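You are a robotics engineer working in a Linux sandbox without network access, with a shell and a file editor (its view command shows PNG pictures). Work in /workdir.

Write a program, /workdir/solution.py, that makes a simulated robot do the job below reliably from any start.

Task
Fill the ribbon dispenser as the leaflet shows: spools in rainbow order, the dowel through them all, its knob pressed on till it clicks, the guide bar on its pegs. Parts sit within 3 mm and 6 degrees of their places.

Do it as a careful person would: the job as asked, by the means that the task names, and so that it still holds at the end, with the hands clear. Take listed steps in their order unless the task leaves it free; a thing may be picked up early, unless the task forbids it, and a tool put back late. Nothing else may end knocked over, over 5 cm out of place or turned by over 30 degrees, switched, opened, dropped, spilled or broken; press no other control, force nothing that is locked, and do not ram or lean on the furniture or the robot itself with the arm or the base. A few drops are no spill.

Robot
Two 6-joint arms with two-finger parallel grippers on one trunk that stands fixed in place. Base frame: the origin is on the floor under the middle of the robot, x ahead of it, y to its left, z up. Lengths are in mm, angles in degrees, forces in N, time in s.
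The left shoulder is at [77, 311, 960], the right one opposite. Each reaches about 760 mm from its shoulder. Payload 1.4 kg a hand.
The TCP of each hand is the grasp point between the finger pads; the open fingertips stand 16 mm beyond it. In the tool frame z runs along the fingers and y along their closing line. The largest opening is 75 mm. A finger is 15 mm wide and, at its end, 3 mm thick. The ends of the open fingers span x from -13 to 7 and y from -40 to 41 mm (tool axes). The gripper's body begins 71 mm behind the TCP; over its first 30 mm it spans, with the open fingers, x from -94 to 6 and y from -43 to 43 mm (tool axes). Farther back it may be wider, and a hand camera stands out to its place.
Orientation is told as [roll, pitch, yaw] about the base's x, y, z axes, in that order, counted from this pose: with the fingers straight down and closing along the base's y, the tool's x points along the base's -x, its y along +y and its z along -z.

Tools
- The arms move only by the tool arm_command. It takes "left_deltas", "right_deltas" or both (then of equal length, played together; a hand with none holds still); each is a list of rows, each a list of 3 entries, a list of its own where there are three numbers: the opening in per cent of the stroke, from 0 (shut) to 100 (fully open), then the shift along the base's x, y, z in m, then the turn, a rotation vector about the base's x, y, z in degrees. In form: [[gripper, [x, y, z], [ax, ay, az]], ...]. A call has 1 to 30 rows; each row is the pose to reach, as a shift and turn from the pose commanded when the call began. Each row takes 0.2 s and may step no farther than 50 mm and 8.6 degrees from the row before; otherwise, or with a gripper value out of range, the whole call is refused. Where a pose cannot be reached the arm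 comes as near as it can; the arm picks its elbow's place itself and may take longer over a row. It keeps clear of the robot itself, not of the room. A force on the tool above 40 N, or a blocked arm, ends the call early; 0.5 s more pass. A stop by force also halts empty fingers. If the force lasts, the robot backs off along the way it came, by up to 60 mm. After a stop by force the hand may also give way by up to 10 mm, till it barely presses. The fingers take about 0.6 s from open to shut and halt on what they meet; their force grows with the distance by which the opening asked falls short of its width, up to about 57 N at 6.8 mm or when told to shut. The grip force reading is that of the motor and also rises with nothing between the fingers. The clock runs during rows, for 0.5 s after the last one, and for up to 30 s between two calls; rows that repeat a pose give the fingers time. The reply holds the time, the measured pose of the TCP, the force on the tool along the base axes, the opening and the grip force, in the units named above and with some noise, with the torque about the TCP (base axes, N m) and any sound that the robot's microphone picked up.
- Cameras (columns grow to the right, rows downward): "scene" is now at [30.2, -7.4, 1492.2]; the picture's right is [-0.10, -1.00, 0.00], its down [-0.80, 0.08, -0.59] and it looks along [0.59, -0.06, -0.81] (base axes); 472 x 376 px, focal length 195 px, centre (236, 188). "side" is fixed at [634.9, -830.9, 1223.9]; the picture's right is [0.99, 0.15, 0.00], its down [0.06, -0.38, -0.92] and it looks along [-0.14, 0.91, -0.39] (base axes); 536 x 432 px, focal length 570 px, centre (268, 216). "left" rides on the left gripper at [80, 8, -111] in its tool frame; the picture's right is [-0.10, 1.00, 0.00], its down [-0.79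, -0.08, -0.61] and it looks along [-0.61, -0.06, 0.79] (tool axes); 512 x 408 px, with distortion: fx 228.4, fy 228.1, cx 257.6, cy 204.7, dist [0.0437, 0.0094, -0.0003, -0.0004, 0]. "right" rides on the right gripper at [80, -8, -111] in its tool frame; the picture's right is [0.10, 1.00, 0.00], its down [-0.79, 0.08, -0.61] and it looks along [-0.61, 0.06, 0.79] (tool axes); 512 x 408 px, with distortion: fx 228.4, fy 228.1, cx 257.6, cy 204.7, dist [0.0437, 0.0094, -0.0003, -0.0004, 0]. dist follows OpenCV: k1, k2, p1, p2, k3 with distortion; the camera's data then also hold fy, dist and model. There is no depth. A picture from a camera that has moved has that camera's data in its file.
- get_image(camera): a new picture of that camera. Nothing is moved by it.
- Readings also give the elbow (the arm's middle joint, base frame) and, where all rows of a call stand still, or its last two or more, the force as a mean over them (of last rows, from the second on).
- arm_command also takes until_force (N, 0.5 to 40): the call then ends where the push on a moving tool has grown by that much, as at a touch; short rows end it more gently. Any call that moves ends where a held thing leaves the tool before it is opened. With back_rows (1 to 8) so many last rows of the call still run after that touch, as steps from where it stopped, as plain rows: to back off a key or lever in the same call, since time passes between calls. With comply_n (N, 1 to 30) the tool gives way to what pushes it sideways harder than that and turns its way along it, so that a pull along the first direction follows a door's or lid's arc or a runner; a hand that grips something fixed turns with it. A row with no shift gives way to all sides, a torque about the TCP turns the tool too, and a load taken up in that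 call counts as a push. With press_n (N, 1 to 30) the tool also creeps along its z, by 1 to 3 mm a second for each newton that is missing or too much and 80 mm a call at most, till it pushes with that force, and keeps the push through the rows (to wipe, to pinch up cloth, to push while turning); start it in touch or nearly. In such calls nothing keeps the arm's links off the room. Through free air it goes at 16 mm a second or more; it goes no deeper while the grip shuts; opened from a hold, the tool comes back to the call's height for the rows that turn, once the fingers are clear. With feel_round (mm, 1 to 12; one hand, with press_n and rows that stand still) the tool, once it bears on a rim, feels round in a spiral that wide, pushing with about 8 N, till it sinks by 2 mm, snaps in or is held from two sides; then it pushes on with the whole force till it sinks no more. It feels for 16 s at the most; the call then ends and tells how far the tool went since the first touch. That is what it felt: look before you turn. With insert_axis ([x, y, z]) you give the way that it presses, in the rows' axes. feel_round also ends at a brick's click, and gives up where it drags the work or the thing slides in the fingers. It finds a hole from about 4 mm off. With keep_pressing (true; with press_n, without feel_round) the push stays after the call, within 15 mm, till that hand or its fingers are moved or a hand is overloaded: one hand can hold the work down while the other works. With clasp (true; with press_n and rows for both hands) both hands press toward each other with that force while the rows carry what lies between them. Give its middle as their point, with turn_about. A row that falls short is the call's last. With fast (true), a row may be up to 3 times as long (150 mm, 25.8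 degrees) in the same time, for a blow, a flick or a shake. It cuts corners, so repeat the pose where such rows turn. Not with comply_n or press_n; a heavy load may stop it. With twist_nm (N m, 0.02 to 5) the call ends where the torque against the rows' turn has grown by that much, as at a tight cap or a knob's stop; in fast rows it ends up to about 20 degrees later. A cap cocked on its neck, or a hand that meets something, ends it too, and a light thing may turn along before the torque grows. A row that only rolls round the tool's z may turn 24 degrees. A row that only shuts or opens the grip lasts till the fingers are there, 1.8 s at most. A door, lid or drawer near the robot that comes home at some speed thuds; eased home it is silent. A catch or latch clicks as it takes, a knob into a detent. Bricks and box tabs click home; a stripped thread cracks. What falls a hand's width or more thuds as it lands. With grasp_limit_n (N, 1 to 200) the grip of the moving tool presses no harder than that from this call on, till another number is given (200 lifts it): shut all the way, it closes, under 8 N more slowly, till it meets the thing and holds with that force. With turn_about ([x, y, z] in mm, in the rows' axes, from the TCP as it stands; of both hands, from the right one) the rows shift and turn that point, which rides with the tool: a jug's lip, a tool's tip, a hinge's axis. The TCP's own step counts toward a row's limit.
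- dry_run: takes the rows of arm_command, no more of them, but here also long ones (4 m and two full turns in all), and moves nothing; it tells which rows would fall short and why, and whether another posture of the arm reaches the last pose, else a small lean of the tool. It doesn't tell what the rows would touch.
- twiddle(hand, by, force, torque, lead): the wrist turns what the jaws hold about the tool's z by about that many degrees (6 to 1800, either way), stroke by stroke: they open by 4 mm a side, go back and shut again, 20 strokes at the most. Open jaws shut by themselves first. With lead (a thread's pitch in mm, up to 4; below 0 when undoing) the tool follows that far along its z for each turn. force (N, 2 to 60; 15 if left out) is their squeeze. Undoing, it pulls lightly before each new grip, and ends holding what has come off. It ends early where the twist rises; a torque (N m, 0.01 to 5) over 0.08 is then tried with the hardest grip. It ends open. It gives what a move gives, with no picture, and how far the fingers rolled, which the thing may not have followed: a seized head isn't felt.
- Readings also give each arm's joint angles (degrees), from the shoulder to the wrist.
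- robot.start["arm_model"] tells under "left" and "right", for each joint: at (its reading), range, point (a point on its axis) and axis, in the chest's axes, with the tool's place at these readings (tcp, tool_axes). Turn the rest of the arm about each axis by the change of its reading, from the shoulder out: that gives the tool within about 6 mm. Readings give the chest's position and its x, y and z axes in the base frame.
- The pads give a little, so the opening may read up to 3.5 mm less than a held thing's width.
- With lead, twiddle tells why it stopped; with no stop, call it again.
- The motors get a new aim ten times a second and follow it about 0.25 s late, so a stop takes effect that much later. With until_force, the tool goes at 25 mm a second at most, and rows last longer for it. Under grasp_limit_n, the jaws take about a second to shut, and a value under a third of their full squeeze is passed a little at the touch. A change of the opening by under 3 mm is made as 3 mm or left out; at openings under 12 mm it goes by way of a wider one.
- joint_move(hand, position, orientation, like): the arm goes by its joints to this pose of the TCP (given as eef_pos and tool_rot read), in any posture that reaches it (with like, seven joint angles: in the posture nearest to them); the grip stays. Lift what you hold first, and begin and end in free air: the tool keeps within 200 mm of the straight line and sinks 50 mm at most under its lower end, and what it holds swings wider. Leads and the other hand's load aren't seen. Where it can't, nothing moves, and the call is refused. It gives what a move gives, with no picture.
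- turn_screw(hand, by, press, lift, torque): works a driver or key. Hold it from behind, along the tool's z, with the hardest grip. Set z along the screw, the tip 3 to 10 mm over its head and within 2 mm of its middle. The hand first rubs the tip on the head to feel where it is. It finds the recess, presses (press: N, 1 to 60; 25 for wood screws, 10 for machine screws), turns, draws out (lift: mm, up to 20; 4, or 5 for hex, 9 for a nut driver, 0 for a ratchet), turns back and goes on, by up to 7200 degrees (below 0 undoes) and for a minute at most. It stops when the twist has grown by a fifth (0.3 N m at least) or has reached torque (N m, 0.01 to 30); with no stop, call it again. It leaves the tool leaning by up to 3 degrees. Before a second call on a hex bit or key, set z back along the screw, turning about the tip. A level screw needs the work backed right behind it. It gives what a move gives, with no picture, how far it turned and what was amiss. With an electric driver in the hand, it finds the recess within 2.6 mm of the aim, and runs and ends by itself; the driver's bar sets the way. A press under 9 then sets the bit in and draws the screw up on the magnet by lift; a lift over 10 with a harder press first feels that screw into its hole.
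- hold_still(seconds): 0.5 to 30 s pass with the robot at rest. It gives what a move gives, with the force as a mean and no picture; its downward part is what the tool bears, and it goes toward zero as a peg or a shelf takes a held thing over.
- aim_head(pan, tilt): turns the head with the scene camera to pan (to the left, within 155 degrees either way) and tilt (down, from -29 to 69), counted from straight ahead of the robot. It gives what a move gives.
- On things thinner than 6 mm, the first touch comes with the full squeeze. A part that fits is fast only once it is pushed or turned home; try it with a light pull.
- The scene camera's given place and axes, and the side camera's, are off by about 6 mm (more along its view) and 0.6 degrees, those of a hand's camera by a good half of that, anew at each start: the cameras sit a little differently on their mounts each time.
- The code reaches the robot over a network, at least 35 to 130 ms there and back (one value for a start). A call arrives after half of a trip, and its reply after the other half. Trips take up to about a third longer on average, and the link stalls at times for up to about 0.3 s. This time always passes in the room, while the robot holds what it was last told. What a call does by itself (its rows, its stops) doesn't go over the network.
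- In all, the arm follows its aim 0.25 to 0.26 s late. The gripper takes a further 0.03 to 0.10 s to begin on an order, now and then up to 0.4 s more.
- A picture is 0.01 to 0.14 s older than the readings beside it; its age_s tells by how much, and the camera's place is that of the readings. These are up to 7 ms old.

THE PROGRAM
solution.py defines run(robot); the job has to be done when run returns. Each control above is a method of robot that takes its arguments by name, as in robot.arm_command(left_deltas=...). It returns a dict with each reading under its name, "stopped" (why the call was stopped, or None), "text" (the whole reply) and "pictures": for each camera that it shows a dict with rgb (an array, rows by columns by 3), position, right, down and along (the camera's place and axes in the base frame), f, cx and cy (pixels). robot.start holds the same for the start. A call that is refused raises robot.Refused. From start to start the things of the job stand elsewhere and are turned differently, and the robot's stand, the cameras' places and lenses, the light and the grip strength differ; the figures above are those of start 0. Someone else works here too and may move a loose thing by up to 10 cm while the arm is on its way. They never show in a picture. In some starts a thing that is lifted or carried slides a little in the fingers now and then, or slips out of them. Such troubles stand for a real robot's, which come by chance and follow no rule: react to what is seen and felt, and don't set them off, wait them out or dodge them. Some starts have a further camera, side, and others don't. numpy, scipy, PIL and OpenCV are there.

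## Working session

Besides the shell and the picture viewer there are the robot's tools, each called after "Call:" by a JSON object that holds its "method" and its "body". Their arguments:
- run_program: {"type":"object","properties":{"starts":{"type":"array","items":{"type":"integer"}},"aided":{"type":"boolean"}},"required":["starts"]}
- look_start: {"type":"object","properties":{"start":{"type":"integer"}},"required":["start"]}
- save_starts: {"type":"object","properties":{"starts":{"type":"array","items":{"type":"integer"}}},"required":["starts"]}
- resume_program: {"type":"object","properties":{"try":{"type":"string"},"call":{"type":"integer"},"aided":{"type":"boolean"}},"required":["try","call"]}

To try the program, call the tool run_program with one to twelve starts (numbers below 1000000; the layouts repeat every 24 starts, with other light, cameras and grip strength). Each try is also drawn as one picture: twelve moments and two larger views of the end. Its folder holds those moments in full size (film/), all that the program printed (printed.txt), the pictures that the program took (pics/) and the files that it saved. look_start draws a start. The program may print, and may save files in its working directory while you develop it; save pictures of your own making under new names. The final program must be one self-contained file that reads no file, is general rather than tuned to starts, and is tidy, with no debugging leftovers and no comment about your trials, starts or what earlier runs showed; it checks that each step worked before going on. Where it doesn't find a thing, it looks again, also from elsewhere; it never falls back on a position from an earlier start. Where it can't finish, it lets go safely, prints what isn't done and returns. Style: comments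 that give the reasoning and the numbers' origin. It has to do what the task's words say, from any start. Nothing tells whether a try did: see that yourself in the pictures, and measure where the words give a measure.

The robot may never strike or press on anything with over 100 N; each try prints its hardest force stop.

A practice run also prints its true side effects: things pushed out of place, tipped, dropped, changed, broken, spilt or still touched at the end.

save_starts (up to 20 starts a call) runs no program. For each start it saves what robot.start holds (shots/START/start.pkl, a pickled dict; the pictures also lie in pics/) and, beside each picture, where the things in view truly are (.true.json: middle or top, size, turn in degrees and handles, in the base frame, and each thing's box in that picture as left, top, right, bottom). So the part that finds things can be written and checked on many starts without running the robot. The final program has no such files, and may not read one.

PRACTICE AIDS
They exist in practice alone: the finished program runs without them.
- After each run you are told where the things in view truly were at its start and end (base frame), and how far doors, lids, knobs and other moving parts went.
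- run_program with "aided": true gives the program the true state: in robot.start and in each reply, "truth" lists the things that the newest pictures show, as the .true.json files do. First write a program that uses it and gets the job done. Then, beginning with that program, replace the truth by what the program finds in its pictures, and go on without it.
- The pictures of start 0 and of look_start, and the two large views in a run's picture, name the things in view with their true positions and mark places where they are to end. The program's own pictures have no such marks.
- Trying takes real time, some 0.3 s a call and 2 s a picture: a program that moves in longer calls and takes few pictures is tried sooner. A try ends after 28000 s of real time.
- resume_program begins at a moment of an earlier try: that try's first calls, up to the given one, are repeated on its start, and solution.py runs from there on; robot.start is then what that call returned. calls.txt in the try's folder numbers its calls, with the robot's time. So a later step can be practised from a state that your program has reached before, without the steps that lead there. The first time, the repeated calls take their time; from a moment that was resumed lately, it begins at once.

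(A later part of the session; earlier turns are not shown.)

View /workdir/pics/g.png

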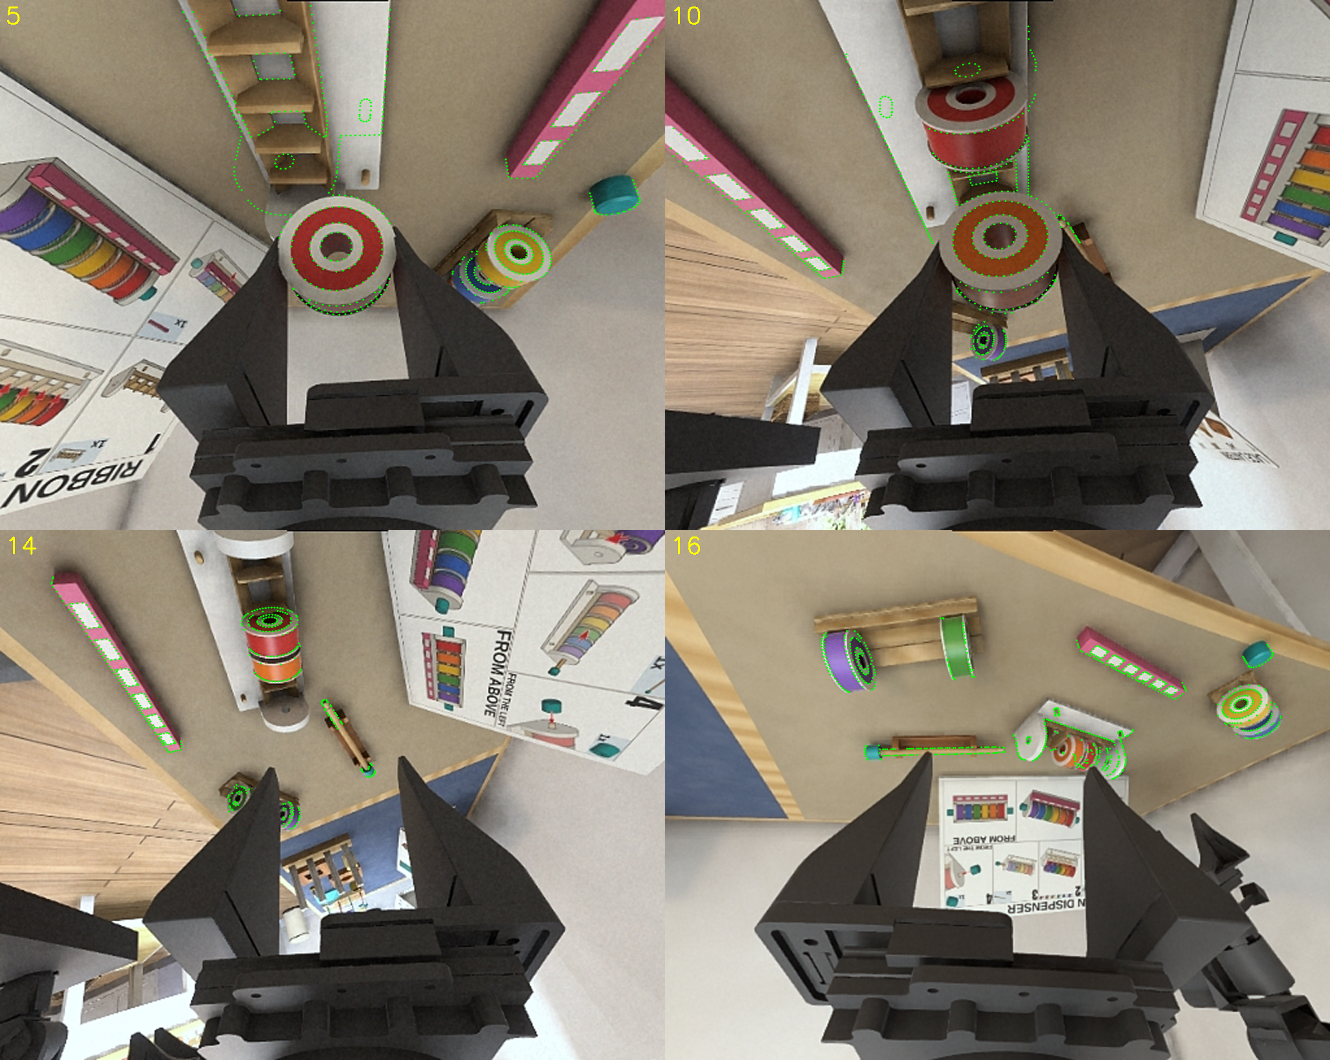

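```bash
cd /workdir; wc -l s/*.py; cat s/d_world.py
```

```text
   189 s/a_base.py
   247 s/b_shapes.py
   131 s/c_picture.py
   544 s/d_world.py
   129 s/e_rig.py
   194 s/f_room.py
   256 s/g_grasps.py
   443 s/h_hands.py
   539 s/i_job.py
    13 s/z_run.py
  2685 total
# ---------------------------------------------------------------------------------------- world

# The ways in which a part can lie: a turn from its own frame, its middle's height over the table,
# how unsure that height and its tilt are, the headings worth trying, and how far each may be off.
LIES = {'cradle': [((0, 0, 0), 0, 0.05, 0.02, range(0, 360, 30), 18)],
        'spool': [((0, 0, 0), 34, 0.7, 0.7, range(0, 180, 30), 18), ((0, 0, 0), 29, 4, 3, range(0, 180, 30), 18),
                  ((0, 90, 0), 11.1, 2, 3, [0], 0.1)],
        'bar': [((0, 0, 0), 10, 0.2, 0.2, [0], 3), ((90, 0, 0), 8, 0.5, 0.5, [0, 180], 3),
                ((180, 0, 0), 10, 0.2, 0.2, [0], 3)],
        'dowel': [((0, 0, 0), 19, 1.5, 0.5, range(0, 360, 15), 9), ((0, -2, 0), 11, 1.5, 1, range(0, 360, 15), 9)],
        'knob': [((0, 90, 0), 10, 0.3, 0.2, [0], 0.1), ((0, -90, 0), 10, 0.3, 0.2, [0], 0.1),
                 ((0, 0, 0), 11, 0.5, 0.2, range(0, 360, 45), 27)]}
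# The knob's lies in finer steps; the first, on its hole, is how it is delivered.
KNOB_LIES = turn(np.array([90 * Y, -90 * Y, *np.outer(range(0, 360, 20), Z)]))
# The paint that gives a part away, and the least and most of it (mm2) that one view shows.
MARKS = {'cradle': ('white', 1200, 22000), 'bar': ('pink', 600, 7000), 'dowel': ('teal', 120, 900),
         'knob': ('teal', 120, 900), **{colour: (colour, 250, 3500) for colour in RAINBOW}}
# An arm's errors, with the spread expected of each. The task gives 2 to 6 degrees for the whole arm
# and some 3 mm for a camera, more along its view. Sag is in degrees per N m; the slack of a joint
# follows its last direction ('slack') or its load ('hang'); 'drift' is what is left at one posture.
ARM_ERRORS = {'offset': [2.5, 2, 2, 3, 2.5, 2.5], 'foot': [4, 4, 4, 0.5, 0.5, 0.01],
              'sag': [0.01, 0.04, 0.15, 0.4, 0.6, 1], 'slack': [0.025, 0.02, 0.02, 0.03, 0.035, 0.035],
              'hang': [0.01, 0.01, 0.05, 0.12, 0.12, 0.15], 'mount': [2.3, 2.3, 5, 0.4, 0.4, 0.4], 'drift': [0.08] * 6}
# Some of them come from how the arms are built, and have a mean; it was measured with the hands' cameras.
ARM_HABITS = {'foot': [0, 0, -2.5, 0, -0.95, 0], 'sag': [0, 0.05, 0.07, 0.25, 0.4, 0],
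              'slack': [-0.13, -0.015, 0, -0.02, -0.04, -0.01]}


def kind(name):
    return 'spool' if name in RAINBOW else name


def spread(mm, degrees):
    return np.diag(np.r_[np.broadcast_to(mm, 3), np.broadcast_to(degrees, 3)] ** 2.0)


def along(T, covariance):
    """A pose's covariance, from the base's axes to its own."""
    axes = np.kron(np.eye(2), T[:3, :3])
    return axes.T @ covariance @ axes


def lever(arm):
    """How a shift and a turn of a pose move a point at the end of an arm."""
    return np.c_[np.eye(3), np.radians(np.cross(np.eye(3), arm)).T]


def fewest(name):
    """The least number of edge points that counts as a sight of a part; a knob between the fingers shows few."""
    return 10 if name == 'knob' else 14


class Sighting:
    """A part's pose in a camera's frame, the information that the picture holds on it (in the part's
    own axes), the share of its edges that were found, and how many were looked for."""

    def __init__(self, place, information, pull, share, count):
        self.place, self.information, self.pull, self.share, self.count = place, information, pull, share, count


class World:
    """A Kalman filter over both arms' errors and the poses of all parts."""

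    def __init__(self, tools):
        blocks = [(hand, error) for hand in SIDE for error in ARM_ERRORS] + list(SHAPES)
        self.at = {block: slice(6 * i, 6 * i + 6) for i, block in enumerate(blocks)}
        self.x = np.ravel([ARM_HABITS.get(error, [0] * 6) for error in ARM_ERRORS] * 2 + [[0] * 6] * len(SHAPES))
        self.P = np.diag(np.ravel([*ARM_ERRORS.values()] * 2 + [[0] * 6] * len(SHAPES)) ** 2)
        self.q = {hand: joints_at(hand, tools[hand]) for hand in SIDE}
        self.way = {hand: np.zeros(6) for hand in SIDE}  # which way each joint last went, -1 to 1
        self.opening = {hand: STROKE for hand in SIDE}
        self.casts = {hand: [] for hand in SIDE}
        self.parts = {}  # name: (what it rides on: 'table', 'cradle' or a hand, its pose there before corrections)
        self.beds = {}  # name: the pose of its holder or rest, once the part has left it
        self.bedded = set()
        self.misses = dict.fromkeys(SHAPES, 0)  # pictures in a row that should have shown the part and did not
        self.glimpses = {}  # name: where something like the part showed, too small or too hidden to be sure of
        self.random = np.random.default_rng(0)

    # Where things are.

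    def joint_errors(self, hand, q, way, x):
        offset, sag, slack, hang, drift = (x[..., self.at[hand, name]]
                                           for name in ('offset', 'sag', 'slack', 'hang', 'drift'))
        loads = joint_loads(hand, q)
        return offset + sag * loads + slack * way + hang * np.tanh(loads / 0.05) + drift

    def foot(self, hand, x):
        return shift(FOOT[hand]) @ twist(x[..., self.at[hand, 'foot']]) @ shift(-FOOT[hand])

    def tool(self, hand, x=None, q=None):
        """Where the tool truly is, now or at the readings q."""
        x, q = self.x if x is None else x, self.q[hand] if q is None else q
        return self.foot(hand, x) @ tool_at(hand, q + self.joint_errors(hand, q, self.way[hand], x))

    def readings_for(self, hand, T, way=0):
        """The joint readings at which the tool truly has the pose T."""
        q = true = joints_at(hand, inv(self.foot(hand, self.x)) @ T)
        for _ in range(2):
            q = true - self.joint_errors(hand, q, way, self.x)
        return q

    def lens(self, hand, x=None):
        """The camera's pose in the tool's frame."""
        return LENS[hand] @ twist((self.x if x is None else x)[..., self.at[hand, 'mount']])

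    def camera(self, hand, x=None):
        return self.tool(hand, x) @ self.lens(hand, x)

    def pose(self, name, x=None):
        if name == 'table':
            return np.eye(4)
        if name in SIDE:
            return self.tool(name, x)
        carrier, place = self.parts[name]
        return self.pose(carrier, x) @ place @ twist((self.x if x is None else x)[..., self.at[name]])

    def between(self, one, two):
        return inv(self.pose(one)) @ self.pose(two)

    def carrier(self, name):
        return self.parts[name][0] if name in self.parts else None

    def load(self, hand):
        return next((name for name in self.parts if self.carrier(name) == hand), None)

    def gripper(self, hand):
        return gripper_shape(round(self.opening[hand]))

    def scene(self):
        scene = {name: (SHAPES[name], self.pose(name)) for name in self.parts if self.knows(name)}
        scene.update({name + ' bed': (BEDS[name], T) for name, T in self.beds.items()})
        scene.update({name + ' bed': (BEDS[name], self.pose(name)) for name in self.bedded})
        scene.update({hand: (self.gripper(hand), self.tool(hand)) for hand in SIDE}, platform=(PLATFORM, np.eye(4)))
        return scene

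    # What happens to them.

    def put(self, name, carrier, T, covariance):
        """From now on the part rides on the carrier, and starts from the pose T (base frame)."""
        if name in self.bedded and carrier != 'table':
            self.beds[name] = self.pose(name)
        self.bedded.discard(name)
        at = self.at[name]
        self.x[at], self.P[at], self.P[:, at] = 0, 0, 0
        self.parts[name], self.misses[name] = (carrier, inv(self.pose(carrier)) @ T), 0
        self.add_doubt(name, covariance)

    def add_doubt(self, name, covariance):
        # A round part's turn about its own axis can't be seen and doesn't matter.
        free = np.array([1, 1, 1, name in ('cradle', 'bar'), 1, 1], float)
        self.P[self.at[name], self.at[name]] += covariance * np.outer(free, free)

    def nudge(self, name, mm, degrees):
        """The part may have moved by so much. On the table or between two pads it can only slide and spin,
        and a dowel that lies in both end plates can only slide."""
        if self.carrier(name) == 'table':
            self.add_doubt(name, along(self.pose(name), spread([mm, mm, 0], [0, 0, degrees])))
        elif self.carrier(name) in SIDE:
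            between_pads = spread([mm, mm / 20, mm], [degrees / 20, degrees, degrees / 20])
            self.add_doubt(name, along(self.parts[name][1], between_pads))
        elif name == 'dowel' and (self.between('cradle', name) - HOMES[name])[0, 3] < 9:
            self.add_doubt(name, spread([mm, 0, 0], 0))
        else:
            self.add_doubt(name, spread(mm, degrees))

    def knows(self, name):
        return name in self.parts and self.misses[name] < 2

    def lose(self, name):
        """The part is not where it was thought to be. That place is kept as a hint for the search."""
        if name != 'cradle':
            self.put(name, 'table', self.pose(name), spread(30, 30))
        self.misses[name] = 2

    def arm_moved(self, hand, q, way):
        """What was learnt of the drift fades as the joints go on: half of it in some 10 degrees."""
        at, kept = self.at[hand, 'drift'], np.exp(-norm(q - self.q[hand]) / 30 - np.abs(way - self.way[hand]) / 8)
        self.x[at] *= kept
        self.P[at] *= kept[:, None]
        self.P[:, at] *= kept
        self.P[at, at] += np.diag((1 - kept ** 2) * np.square(ARM_ERRORS['drift']))
        self.q[hand], self.way[hand] = q, way

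    # Learning from a picture.

    def linearise(self, place):
        """A pose that is given as a function of the state, and how the state moves it along its own axes."""
        places = place(self.x + np.vstack([np.zeros_like(self.x), 1e-4 * np.eye(len(self.x))]))
        return places[0], twist_of(inv(places[0]) @ places[1:]).T / 1e-4

    def doubt(self, place):
        """The covariance of the position of such a pose."""
        J = self.linearise(place)[1][:3]
        return J @ self.P @ J.T

    def pin(self, place, within):
        """Learns that such a pose lies at the origin, to within so many mm along each axis."""
        now, J = self.linearise(place)
        J = now[:3, :3] @ J[:3]
        gain = self.P @ J.T @ np.linalg.inv(J @ self.P @ J.T + np.diag(np.square(within)))
        kept = np.eye(len(self.x)) - gain @ J
        self.x, self.P = self.x - gain @ now[:3, 3], kept @ self.P @ kept.T + gain * np.square(within) @ gain.T

    def in_camera(self, hand, name):
        return self.linearise(lambda x: inv(self.camera(hand, x)) @ self.pose(name, x))

    def learn(self, hand, name, sighting):
        """The iterated Kalman update. Returns the new state and covariance, and the surprise (chi square)."""
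        before, place = self.x, sighting.place
        # However many edges agree, the model and the lens are only good to this much.
        far, size = norm(place[:3, 3]), np.ptp(SHAPES[name].corners, axis=0).max() if name in SHAPES else 75
        floor, ray = spread(0.1 + 0.0005 * far, (5 + 0.03 * far) / size), np.r_[unit(inv(place)[:3, 3]), 0, 0, 0]
        floor = floor + np.outer(ray, ray) * (0.2 * far / size) ** 2
        capped = np.linalg.inv(np.eye(6) + sighting.information @ floor)
        information, pull = capped @ sighting.information, capped @ sighting.pull
        for _ in range(4):
            now, J = self.in_camera(hand, name)
            off = twist_of(inv(place) @ now) + J @ (before - self.x)
            gain = np.linalg.inv(np.eye(6) + information @ J @ self.P @ J.T)
            force = pull + information @ off
            change = self.P @ J.T @ gain @ force
            settled, self.x = np.abs(before - change - self.x).max() < 0.05, before - change
            if settled:
                break
        surprise = force @ np.linalg.solve(information + 1e-3 * np.eye(6), gain @ force)
        covariance = self.P - self.P @ J.T @ gain @ information @ J @ self.P
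        after, self.x = self.x, before
        return after, (covariance + covariance.T) / 2, surprise

    def fit(self, picture, place, prior, points, targets, normals, width, biases):
        """Moves a pose, within its prior (mean, covariance), till its edge points lie on their targets.
        Each column of `biases` is an error that the edges may share, in pixels."""
        mean, stiffness = prior[0], np.linalg.inv(prior[1] + 1e-6 * np.eye(6))
        for last in (False, False, False, True):
            offs = [((picture.project(apply(place, points + step)) - targets) * normals).sum(1)
                    for step in (0, *0.01 * np.eye(3))]
            slope = (np.transpose(offs[1:]) - offs[0][:, None]) / 0.01
            rows = np.c_[slope, np.radians(np.cross(points, slope))]
            weight = 1 / (1 + (offs[0] / width) ** 2) / 0.4 ** 2  # an edge is found to 0.4 pixels
            shared = biases.T * weight
            explained = (shared @ rows).T @ np.linalg.solve(shared @ biases + np.eye(len(shared)), shared)
            weighted = rows.T * weight - explained
            information, pull = weighted @ rows, weighted @ offs[0]
            if last:
                return place, information, pull, offs[0]
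            force = pull + stiffness @ twist_of(inv(mean) @ place)
            place = place @ twist(-np.linalg.solve(information + stiffness, force))

    def scene_as_if(self, hand, name, place):
        """The camera's pose and the scene, with the state bent as little as puts the part at that place."""
        before = self.x
        self.x = self.learn(hand, name, Sighting(place, 1e4 * np.eye(6), np.zeros(6), 0, 0))[0]
        camera, scene = self.camera(hand), self.scene()
        self.x = before
        scene[name] = (SHAPES[name], camera @ place)
        return camera, scene

    def probes(self, picture, name, camera, scene):
        """The part's edge points that the picture should show between two different paints: the points,
        their directions, the two paints, and for a silhouette the side on which the part ends."""
        place = inv(camera) @ scene[name][1]
        points, directions = SHAPES[name].outline(inv(place)[:3, 3])
        uv, normal = picture.across(apply(place, points), directions @ place[:3, :3].T)
        # Edges on the table are left out: the shadow there makes a part look larger.
        keep = np.flatnonzero(picture.sees(apply(place, points)) & (apply(scene[name][1], points)[:, 2] > TABLE_Z + 2))
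        keep = keep[np.unique(np.c_[uv[keep] // 2, np.abs(normal[keep, 0]) > 0.7], axis=0, return_index=True)[1]]
        points, directions, uv, normal = points[keep], directions[keep], uv[keep], normal[keep]
        if not len(keep):
            return points, directions, keep, keep, keep
        rays = picture.rays(np.vstack([uv + pixels * normal for pixels in (-1.6, -0.4, 0.4, 1.6)])) @ camera[:3, :3].T
< truncated lines 284-322 >
....T, things)
        own = np.isin(owner, [key for key in scene if name in (key, self.carrier(key))])
        brush = np.ones((2 * int(4 / pitch) + 3,) * 2)
        near = cv2.dilate(own.reshape(uv.shape[:2]).astype(np.uint8), brush).ravel() > 0
        if own.sum() < 10:
            return place, 1
        depth = np.where(own, depth, np.median(depth[own]))
        # The lens blurs neighbouring paints into each other, so there the colour is less certain.
        crisp = CHROMA[paint].reshape(*uv.shape[:2], 2)
        mixed, squares = (cv2.GaussianBlur(values, (0, 0), max(1.1 / pitch, 0.5)).reshape(-1, 2)
                          for values in (crisp, crisp ** 2))
        room = 0.4 * np.sqrt(np.abs(squares - mixed ** 2).sum(1))
        groups = [own & (paint == p) for p in np.unique(paint[own])] + [near & ~own]
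        groups = [np.flatnonzero(group) for group in groups if group.sum() > 3]
        picked = np.concatenate([self.random.choice(group, int(np.clip(250 * len(group) / near.sum(), 10, 70)))
                                 for group in groups])
        points = apply(inv(place), rays[picked] * depth[picked, None])
        root, best, width = np.linalg.cholesky(covariance + 1e-6 * np.eye(6)), np.zeros((1, 6)), 1.2
        for count in rounds:
            parents = best[self.random.integers(len(best), size=count)]
            draws = np.vstack([best, parents + width * self.random.normal(size=(count, 6))])
            pixels = picture.project(apply(place @ twist(draws @ root.T), points))
            misfit = picture.misfit(pixels, mixed[picked], room[picked]).mean(1)
            order = np.argsort(misfit + 0.002 * norm(draws) ** 2)
            best, width = draws[order[:6]], width / 2.7
        return place @ twist(root @ best[0]), misfit[order[0]]

    def expected(self, hand, name):
        """The part's place in the camera's frame and its covariance, with room for a nudge."""
        place, J = self.in_camera(hand, name)
        return place, J @ self.P @ J.T + spread(0.5, 60 / np.ptp(SHAPES[name].corners, axis=0).max())

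    def accept(self, hand, name, sighting):
        x, P, surprise = self.learn(hand, name, sighting)
        if surprise > 25:
            self.nudge(name, 3, 3)
            x, P, surprise = self.learn(hand, name, sighting)
        self.x, self.P = x, P

    def follow(self, picture, name):
        """Looks for a part about where it should be."""
        place, covariance = prior = self.expected(picture.hand, name)
        corners = SHAPES[name].corners
        if picture.sees(apply(place, corners)).sum() < 3 or norm(place[:3, 3]) > 750:
            return Sighting(place, None, None, 0, 0)
        draws = twist(self.random.multivariate_normal(np.zeros(6), covariance, 20))
        scatter = picture.project(apply(place @ draws, corners)) - picture.project(apply(place, corners))
        if np.median(norm(scatter)) > 2.5:
            place = self.match_colours(picture, name, place, covariance, self.scene())[0]
        return self.sight(picture, name, place, prior)

    def fork(self):
        world = copy.copy(self)
        for field in ('x', 'P', 'q', 'opening', 'parts', 'beds', 'bedded', 'misses'):
            setattr(world, field, getattr(self, field).copy())
        return world

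    def follow_further(self, picture, name, poor, by=0):
        """The part fits poorly where it should be. Has it been pushed, has it slid in the fingers, or is it
        so far further along its length?"""
        world, (carrier, place) = self.fork(), self.parts[name]
        world.parts[name] = carrier, place @ shift(by * X)
        world.nudge(name, *((3, 2) if by else (6, 8)))
        sighting = world.follow(picture, name)
        if sighting.count < fewest(name) or sighting.share <= max(poor.share + 0.12, 0.5):
            return poor
        self.P, self.parts = world.P, world.parts
        return sighting

    def suppose(self, name, lie, T):
        """A copy of the world in which the part lies in that way, near T or anywhere else on the table."""
        world = self.fork()
        mm, degrees = LIES[kind(name)][lie][2:4]
        world.put(name, 'table', T, along(T, spread([150, 150, mm], [degrees, degrees, 30])))
        if lie == 0 and name in BEDS and name not in self.beds:
            world.bedded.add(name)
        return world

    def clues(self, picture, name, others):
        """What the patches of a part's paint tell: a ray, the part's point that lies about on it, to how many mm,
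        and a heading to count from. A cradle is also known by its spools, and the bar by either end."""
        camera, spools = self.camera(picture.hand), [key for key in RAINBOW if self.carrier(key) == name]
        for mark in dict.fromkeys([name] * (len(spools) < 3) + spools[:1] + spools[-1:]):
            (paint, least, most), point = MARKS[mark], 0 * X if mark == name else HOMES[mark][:3, 3]
            for patch in picture.patches(paint):
                sights = picture.rays(patch)
                rays = sights @ camera[:3, :3].T
                far = (TABLE_Z + 15 - camera[2, 3]) / np.minimum(rays[:, 2], -1e-3)
                ray, area = unit(rays.mean(0)), (far ** 2 * sights[:, 2] ** 3).sum() / picture.matrix[0, 0] ** 2
                if not (0 < far.mean() < 650 and ray[2] < -0.35 and least < area < most):
                    continue
                _, seen, owner = cast(camera[:3, 3], rays[::len(rays) // 10], others)
                if ((seen == PAINT[paint]) & (owner != 'knob')).mean() > 0.4:  # it is some other part
                    continue
                if name != 'bar':
                    yield ray, point, {'cradle': 25, 'spool': 9}.get(kind(mark), 3), 0
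                    continue
                spots = rays * far[:, None]
                axis = np.linalg.eigh(np.cov(spots.T))[1][:, -1]
                lengthwise = (spots - spots.mean(0)) @ axis
                for middle in (lengthwise.min() + 95, lengthwise.max() - 95):
                    yield unit(spots.mean(0) + middle * axis), point, 6, np.degrees(np.arctan2(axis[1], axis[0]))

    def guesses(self, picture, name, lies):
        """The part laid on each clue in each way: misfit, lie, pose, place in the camera's frame, covariance."""
        camera, own = self.camera(picture.hand), [name, *([name + ' bed'] if name in self.bedded else [])]
        others = {key: entry for key, entry in self.scene().items() if key not in own and self.carrier(key) != name}
        for (ray, point, mm, ahead), lie in itertools.product(self.clues(picture, name, others), lies):
            rotation, height, _, _, headings, degrees = LIES[kind(name)][lie]
            where = camera[:3, 3] + ray * (TABLE_Z + max(height + point[2], 10) - camera[2, 3]) / ray[2]
            poses = turns(Z, ahead + np.array(headings)) @ turn(rotation, -point * [1, 1, 0])
            poses = moved(poses, [*where[:2], TABLE_Z + height])
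            world = self.suppose(name, lie, poses[0])
            near = {key: entry for key, entry in others.items() if norm(entry[1][:3, 3] - where) < 90 and key != 'knob'}
            group = {key: (shape, inv(poses[0]) @ T) for key, (shape, T) in world.scene().items() if key not in others}
            known = np.linalg.inv(along(inv(poses[0]), world.expected(picture.hand, name)[1]))
            for T in poses:
                # What the clue tells: the point is about on the ray, and the heading about the one tried.
                aside = (np.eye(3) - np.outer(ray, ray)) @ lever(T[:3, :3] @ point) / mm
                doubt = along(T, np.linalg.inv(known + aside.T @ aside + spread(0, Z / degrees)))
                scene = {**near, **{key: (shape, T @ place) for key, (shape, place) in group.items()}}
                place, misfit = self.match_colours(picture, name, inv(camera) @ T, doubt, scene, (80, 40))
                yield misfit + 0.03 * lie, lie, T, place, doubt

    def discover(self, picture, name, lies):
        """Looks for a part anywhere on the table. The more edges bear a guess out, the less its colours have to."""
        best, score = None, 0
        for misfit, lie, T, place, doubt in sorted(self.guesses(picture, name, lies), key=lambda guess: guess[0])[:4]:
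            if misfit > 0.6:
                break
            self.glimpses.setdefault(name, T[:3, 3])
            world = self.suppose(name, lie, T)
            for share in (0.5, 0.1):
                scene = world.scene_as_if(picture.hand, name, place)[1]
                place, misfit = self.match_colours(picture, name, place, share * doubt, scene, (150, 100, 80))
            sighting = world.sight(picture, name, place, world.expected(picture.hand, name))
            enough = sighting.count >= {'knob': 14, 'spool': 25}.get(kind(name), 50) and sighting.share > 0.6
            # Without its shaft the dowel looks like the knob.
            enough &= name != 'dowel' or bool(picture.sees(apply(sighting.place, [-100 * X, -60 * X])).any())
            credit = 0.6 * max(sighting.share - 0.75, 0) * (sighting.count >= 50)
            plausible = misfit < np.interp(sighting.count, (50, 200), (0.33, 0.47)) + credit
            if enough and plausible and sighting.share - misfit > score:
                best, score = (world, sighting), sighting.share - misfit
        if best:
            self.become(best[0])
            del self.glimpses[name]
            self.accept(picture.hand, name, best[1])
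            # From afar the dowel's head passes for the knob.
            if name == 'dowel' and self.knows('knob') and norm(self.between('dowel', 'knob')[:3, 3]) < 20:
                del self.parts['knob']
        return bool(best)

    def try_knob(self, picture, lie):
        """A copy of the world in which the knob lies so, and how well that fits. Its hole shows as a spot
        that is half as bright as the face around it."""
        world, T = self.fork(), moved(lie, [*self.pose('knob')[:2, 3], TABLE_Z + 10.5])
        world.put('knob', 'table', T, along(T, spread([5, 5, 0.5], [0.2, 0.2, 7])))
        sighting = world.follow(picture, 'knob')
        if sighting.share > 0.3:
            world.accept(picture.hand, 'knob', sighting)
        facing = -unit(sighting.place[:3, 3]) @ sighting.place[:3, 0]
        rings = np.multiply.outer([2.5, 7], turns(X, range(0, 360, 30))[:, :3, 1]) + 10 * np.sign(facing) * X
        spot, face = sample(picture.light, picture.project(apply(sighting.place, rings)))
        dark = np.percentile(spot, 25) < 0.75 * np.median(face)
        return world, sighting.share + 0.4 * (facing if dark else min(-facing, 0))

    def become(self, world):
        vars(self).update(vars(world))

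    def fit_fingers(self, picture):
        """The outline of the open fingers tells how the camera sits on the hand."""
        a, b = FINGER_OUTLINE[:-1], FINGER_OUTLINE[1:]
        points = np.vstack([a + (b - a) * t for t in (0.2, 0.5, 0.8)]) + self.opening[picture.hand] / 2 * Y
        points, directions = np.vstack([points, points * [1, -1, 1]]), np.tile(unit(b - a), (3, 1))
        directions = np.vstack([directions, directions * [-1, 1, -1]])
        place, J = self.in_camera(picture.hand, picture.hand)
        prior = place, J @ self.P @ J.T + spread(0.3, 0.2)
        for reach in (10, 6, 3, 2):
            uv, normal = picture.across(apply(place, points), directions @ place[:3, :3].T)
            offset, found = picture.finger_edges(uv, normal, reach)
            targets, no_bias = uv + offset[:, None] * normal, np.zeros((found.sum(), 1))
            place, information, pull, offs = self.fit(
                picture, place, prior, points[found], targets[found], normal[found], reach / 3, no_bias)
        if (np.abs(offs) < 0.9).sum() > 0.75 * len(points):
            # The outline's own errors are the same in every picture, so each counts for little.
            sighting = Sighting(place, information / 4, pull / 4, 1, len(offs))
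            self.x, self.P, _ = self.learn(picture.hand, picture.hand, sighting)
            return True
        return False

    def develop(self, picture):
        """Marks what the gripper hides, and takes the camera's colour cast from its black."""
        hand, uv = picture.hand, picture.grid(3)
        lens = self.lens(hand)
        aloft, rays = shift(2000 * Z), picture.rays(uv) @ lens[:3, :3].T  # aloft, the table is out of the way
        seen = cast(apply(aloft, lens[:3, 3]), rays, {hand: (self.gripper(hand), aloft)})[2]
        gripper = (seen == hand).reshape(uv.shape[:2]).astype(np.uint8)
        inner, outer = (change(gripper, np.ones((size, size))) for change, size in ((cv2.erode, 3), (cv2.dilate, 9)))
        inner, outer = (mask.repeat(3, 0).repeat(3, 1)[:picture.size[1], :picture.size[0]] > 0
                        for mask in (inner, outer))
        black = np.median(picture.rgb[inner], 0) + 0.5
        self.casts[hand].append(black / black.mean())
        picture.balance(GRIPPER_TINT / np.mean(self.casts[hand], 0), black.mean(), inner, outer)

    def study(self, picture, wanted=()):
        """Learns all that a picture shows, and returns the names of the parts that it was sure of.
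        Those that are wanted are also looked for in the ways in which a fallen part may lie."""
        hand, seen = picture.hand, set()
        if not self.load(hand) and self.opening[hand] > 30:
            self.fit_fingers(picture)
        self.develop(picture)
        for name in filter(self.knows, SHAPES):
            self.nudge(name, 0.05, 0.03)
            sighting = self.follow(picture, name)
            matters = name in wanted or self.carrier(name) in SIDE
            if matters and sighting.count >= fewest(name) and sighting.share < 0.7:
                sighting = self.follow_further(picture, name, sighting)
            for by in (-28, 28):  # the bar's labels repeat, so its fit may be off by one of them
                if name == 'bar' and self.carrier(name) == 'table' and sighting.count >= 50 and sighting.share < 0.85:
                    sighting = self.follow_further(picture, name, sighting, by)
            if sighting.count >= fewest(name) and sighting.share > 0.5:
                self.accept(hand, name, sighting)
                self.misses[name] = 0
                seen.add(name)
            elif sighting.count >= 25 and sighting.share < 0.35 and self.carrier(name) == 'table':
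                # Under 25 degrees it may stand against the floor, where its edges can't be told.
                self.misses[name] += int(unit((self.camera(hand) - self.pose(name))[:3, 3])[2] > 0.42)
        for name in SHAPES:
            sought = name in wanted or self.misses[name] or name not in self.parts
            if sought and name not in seen and self.carrier(name) not in SIDE:
                if self.discover(picture, name, range(len(LIES[kind(name)]) if name in wanted else 1)):
                    seen.add(name)
        return seen & set(self.parts)
```

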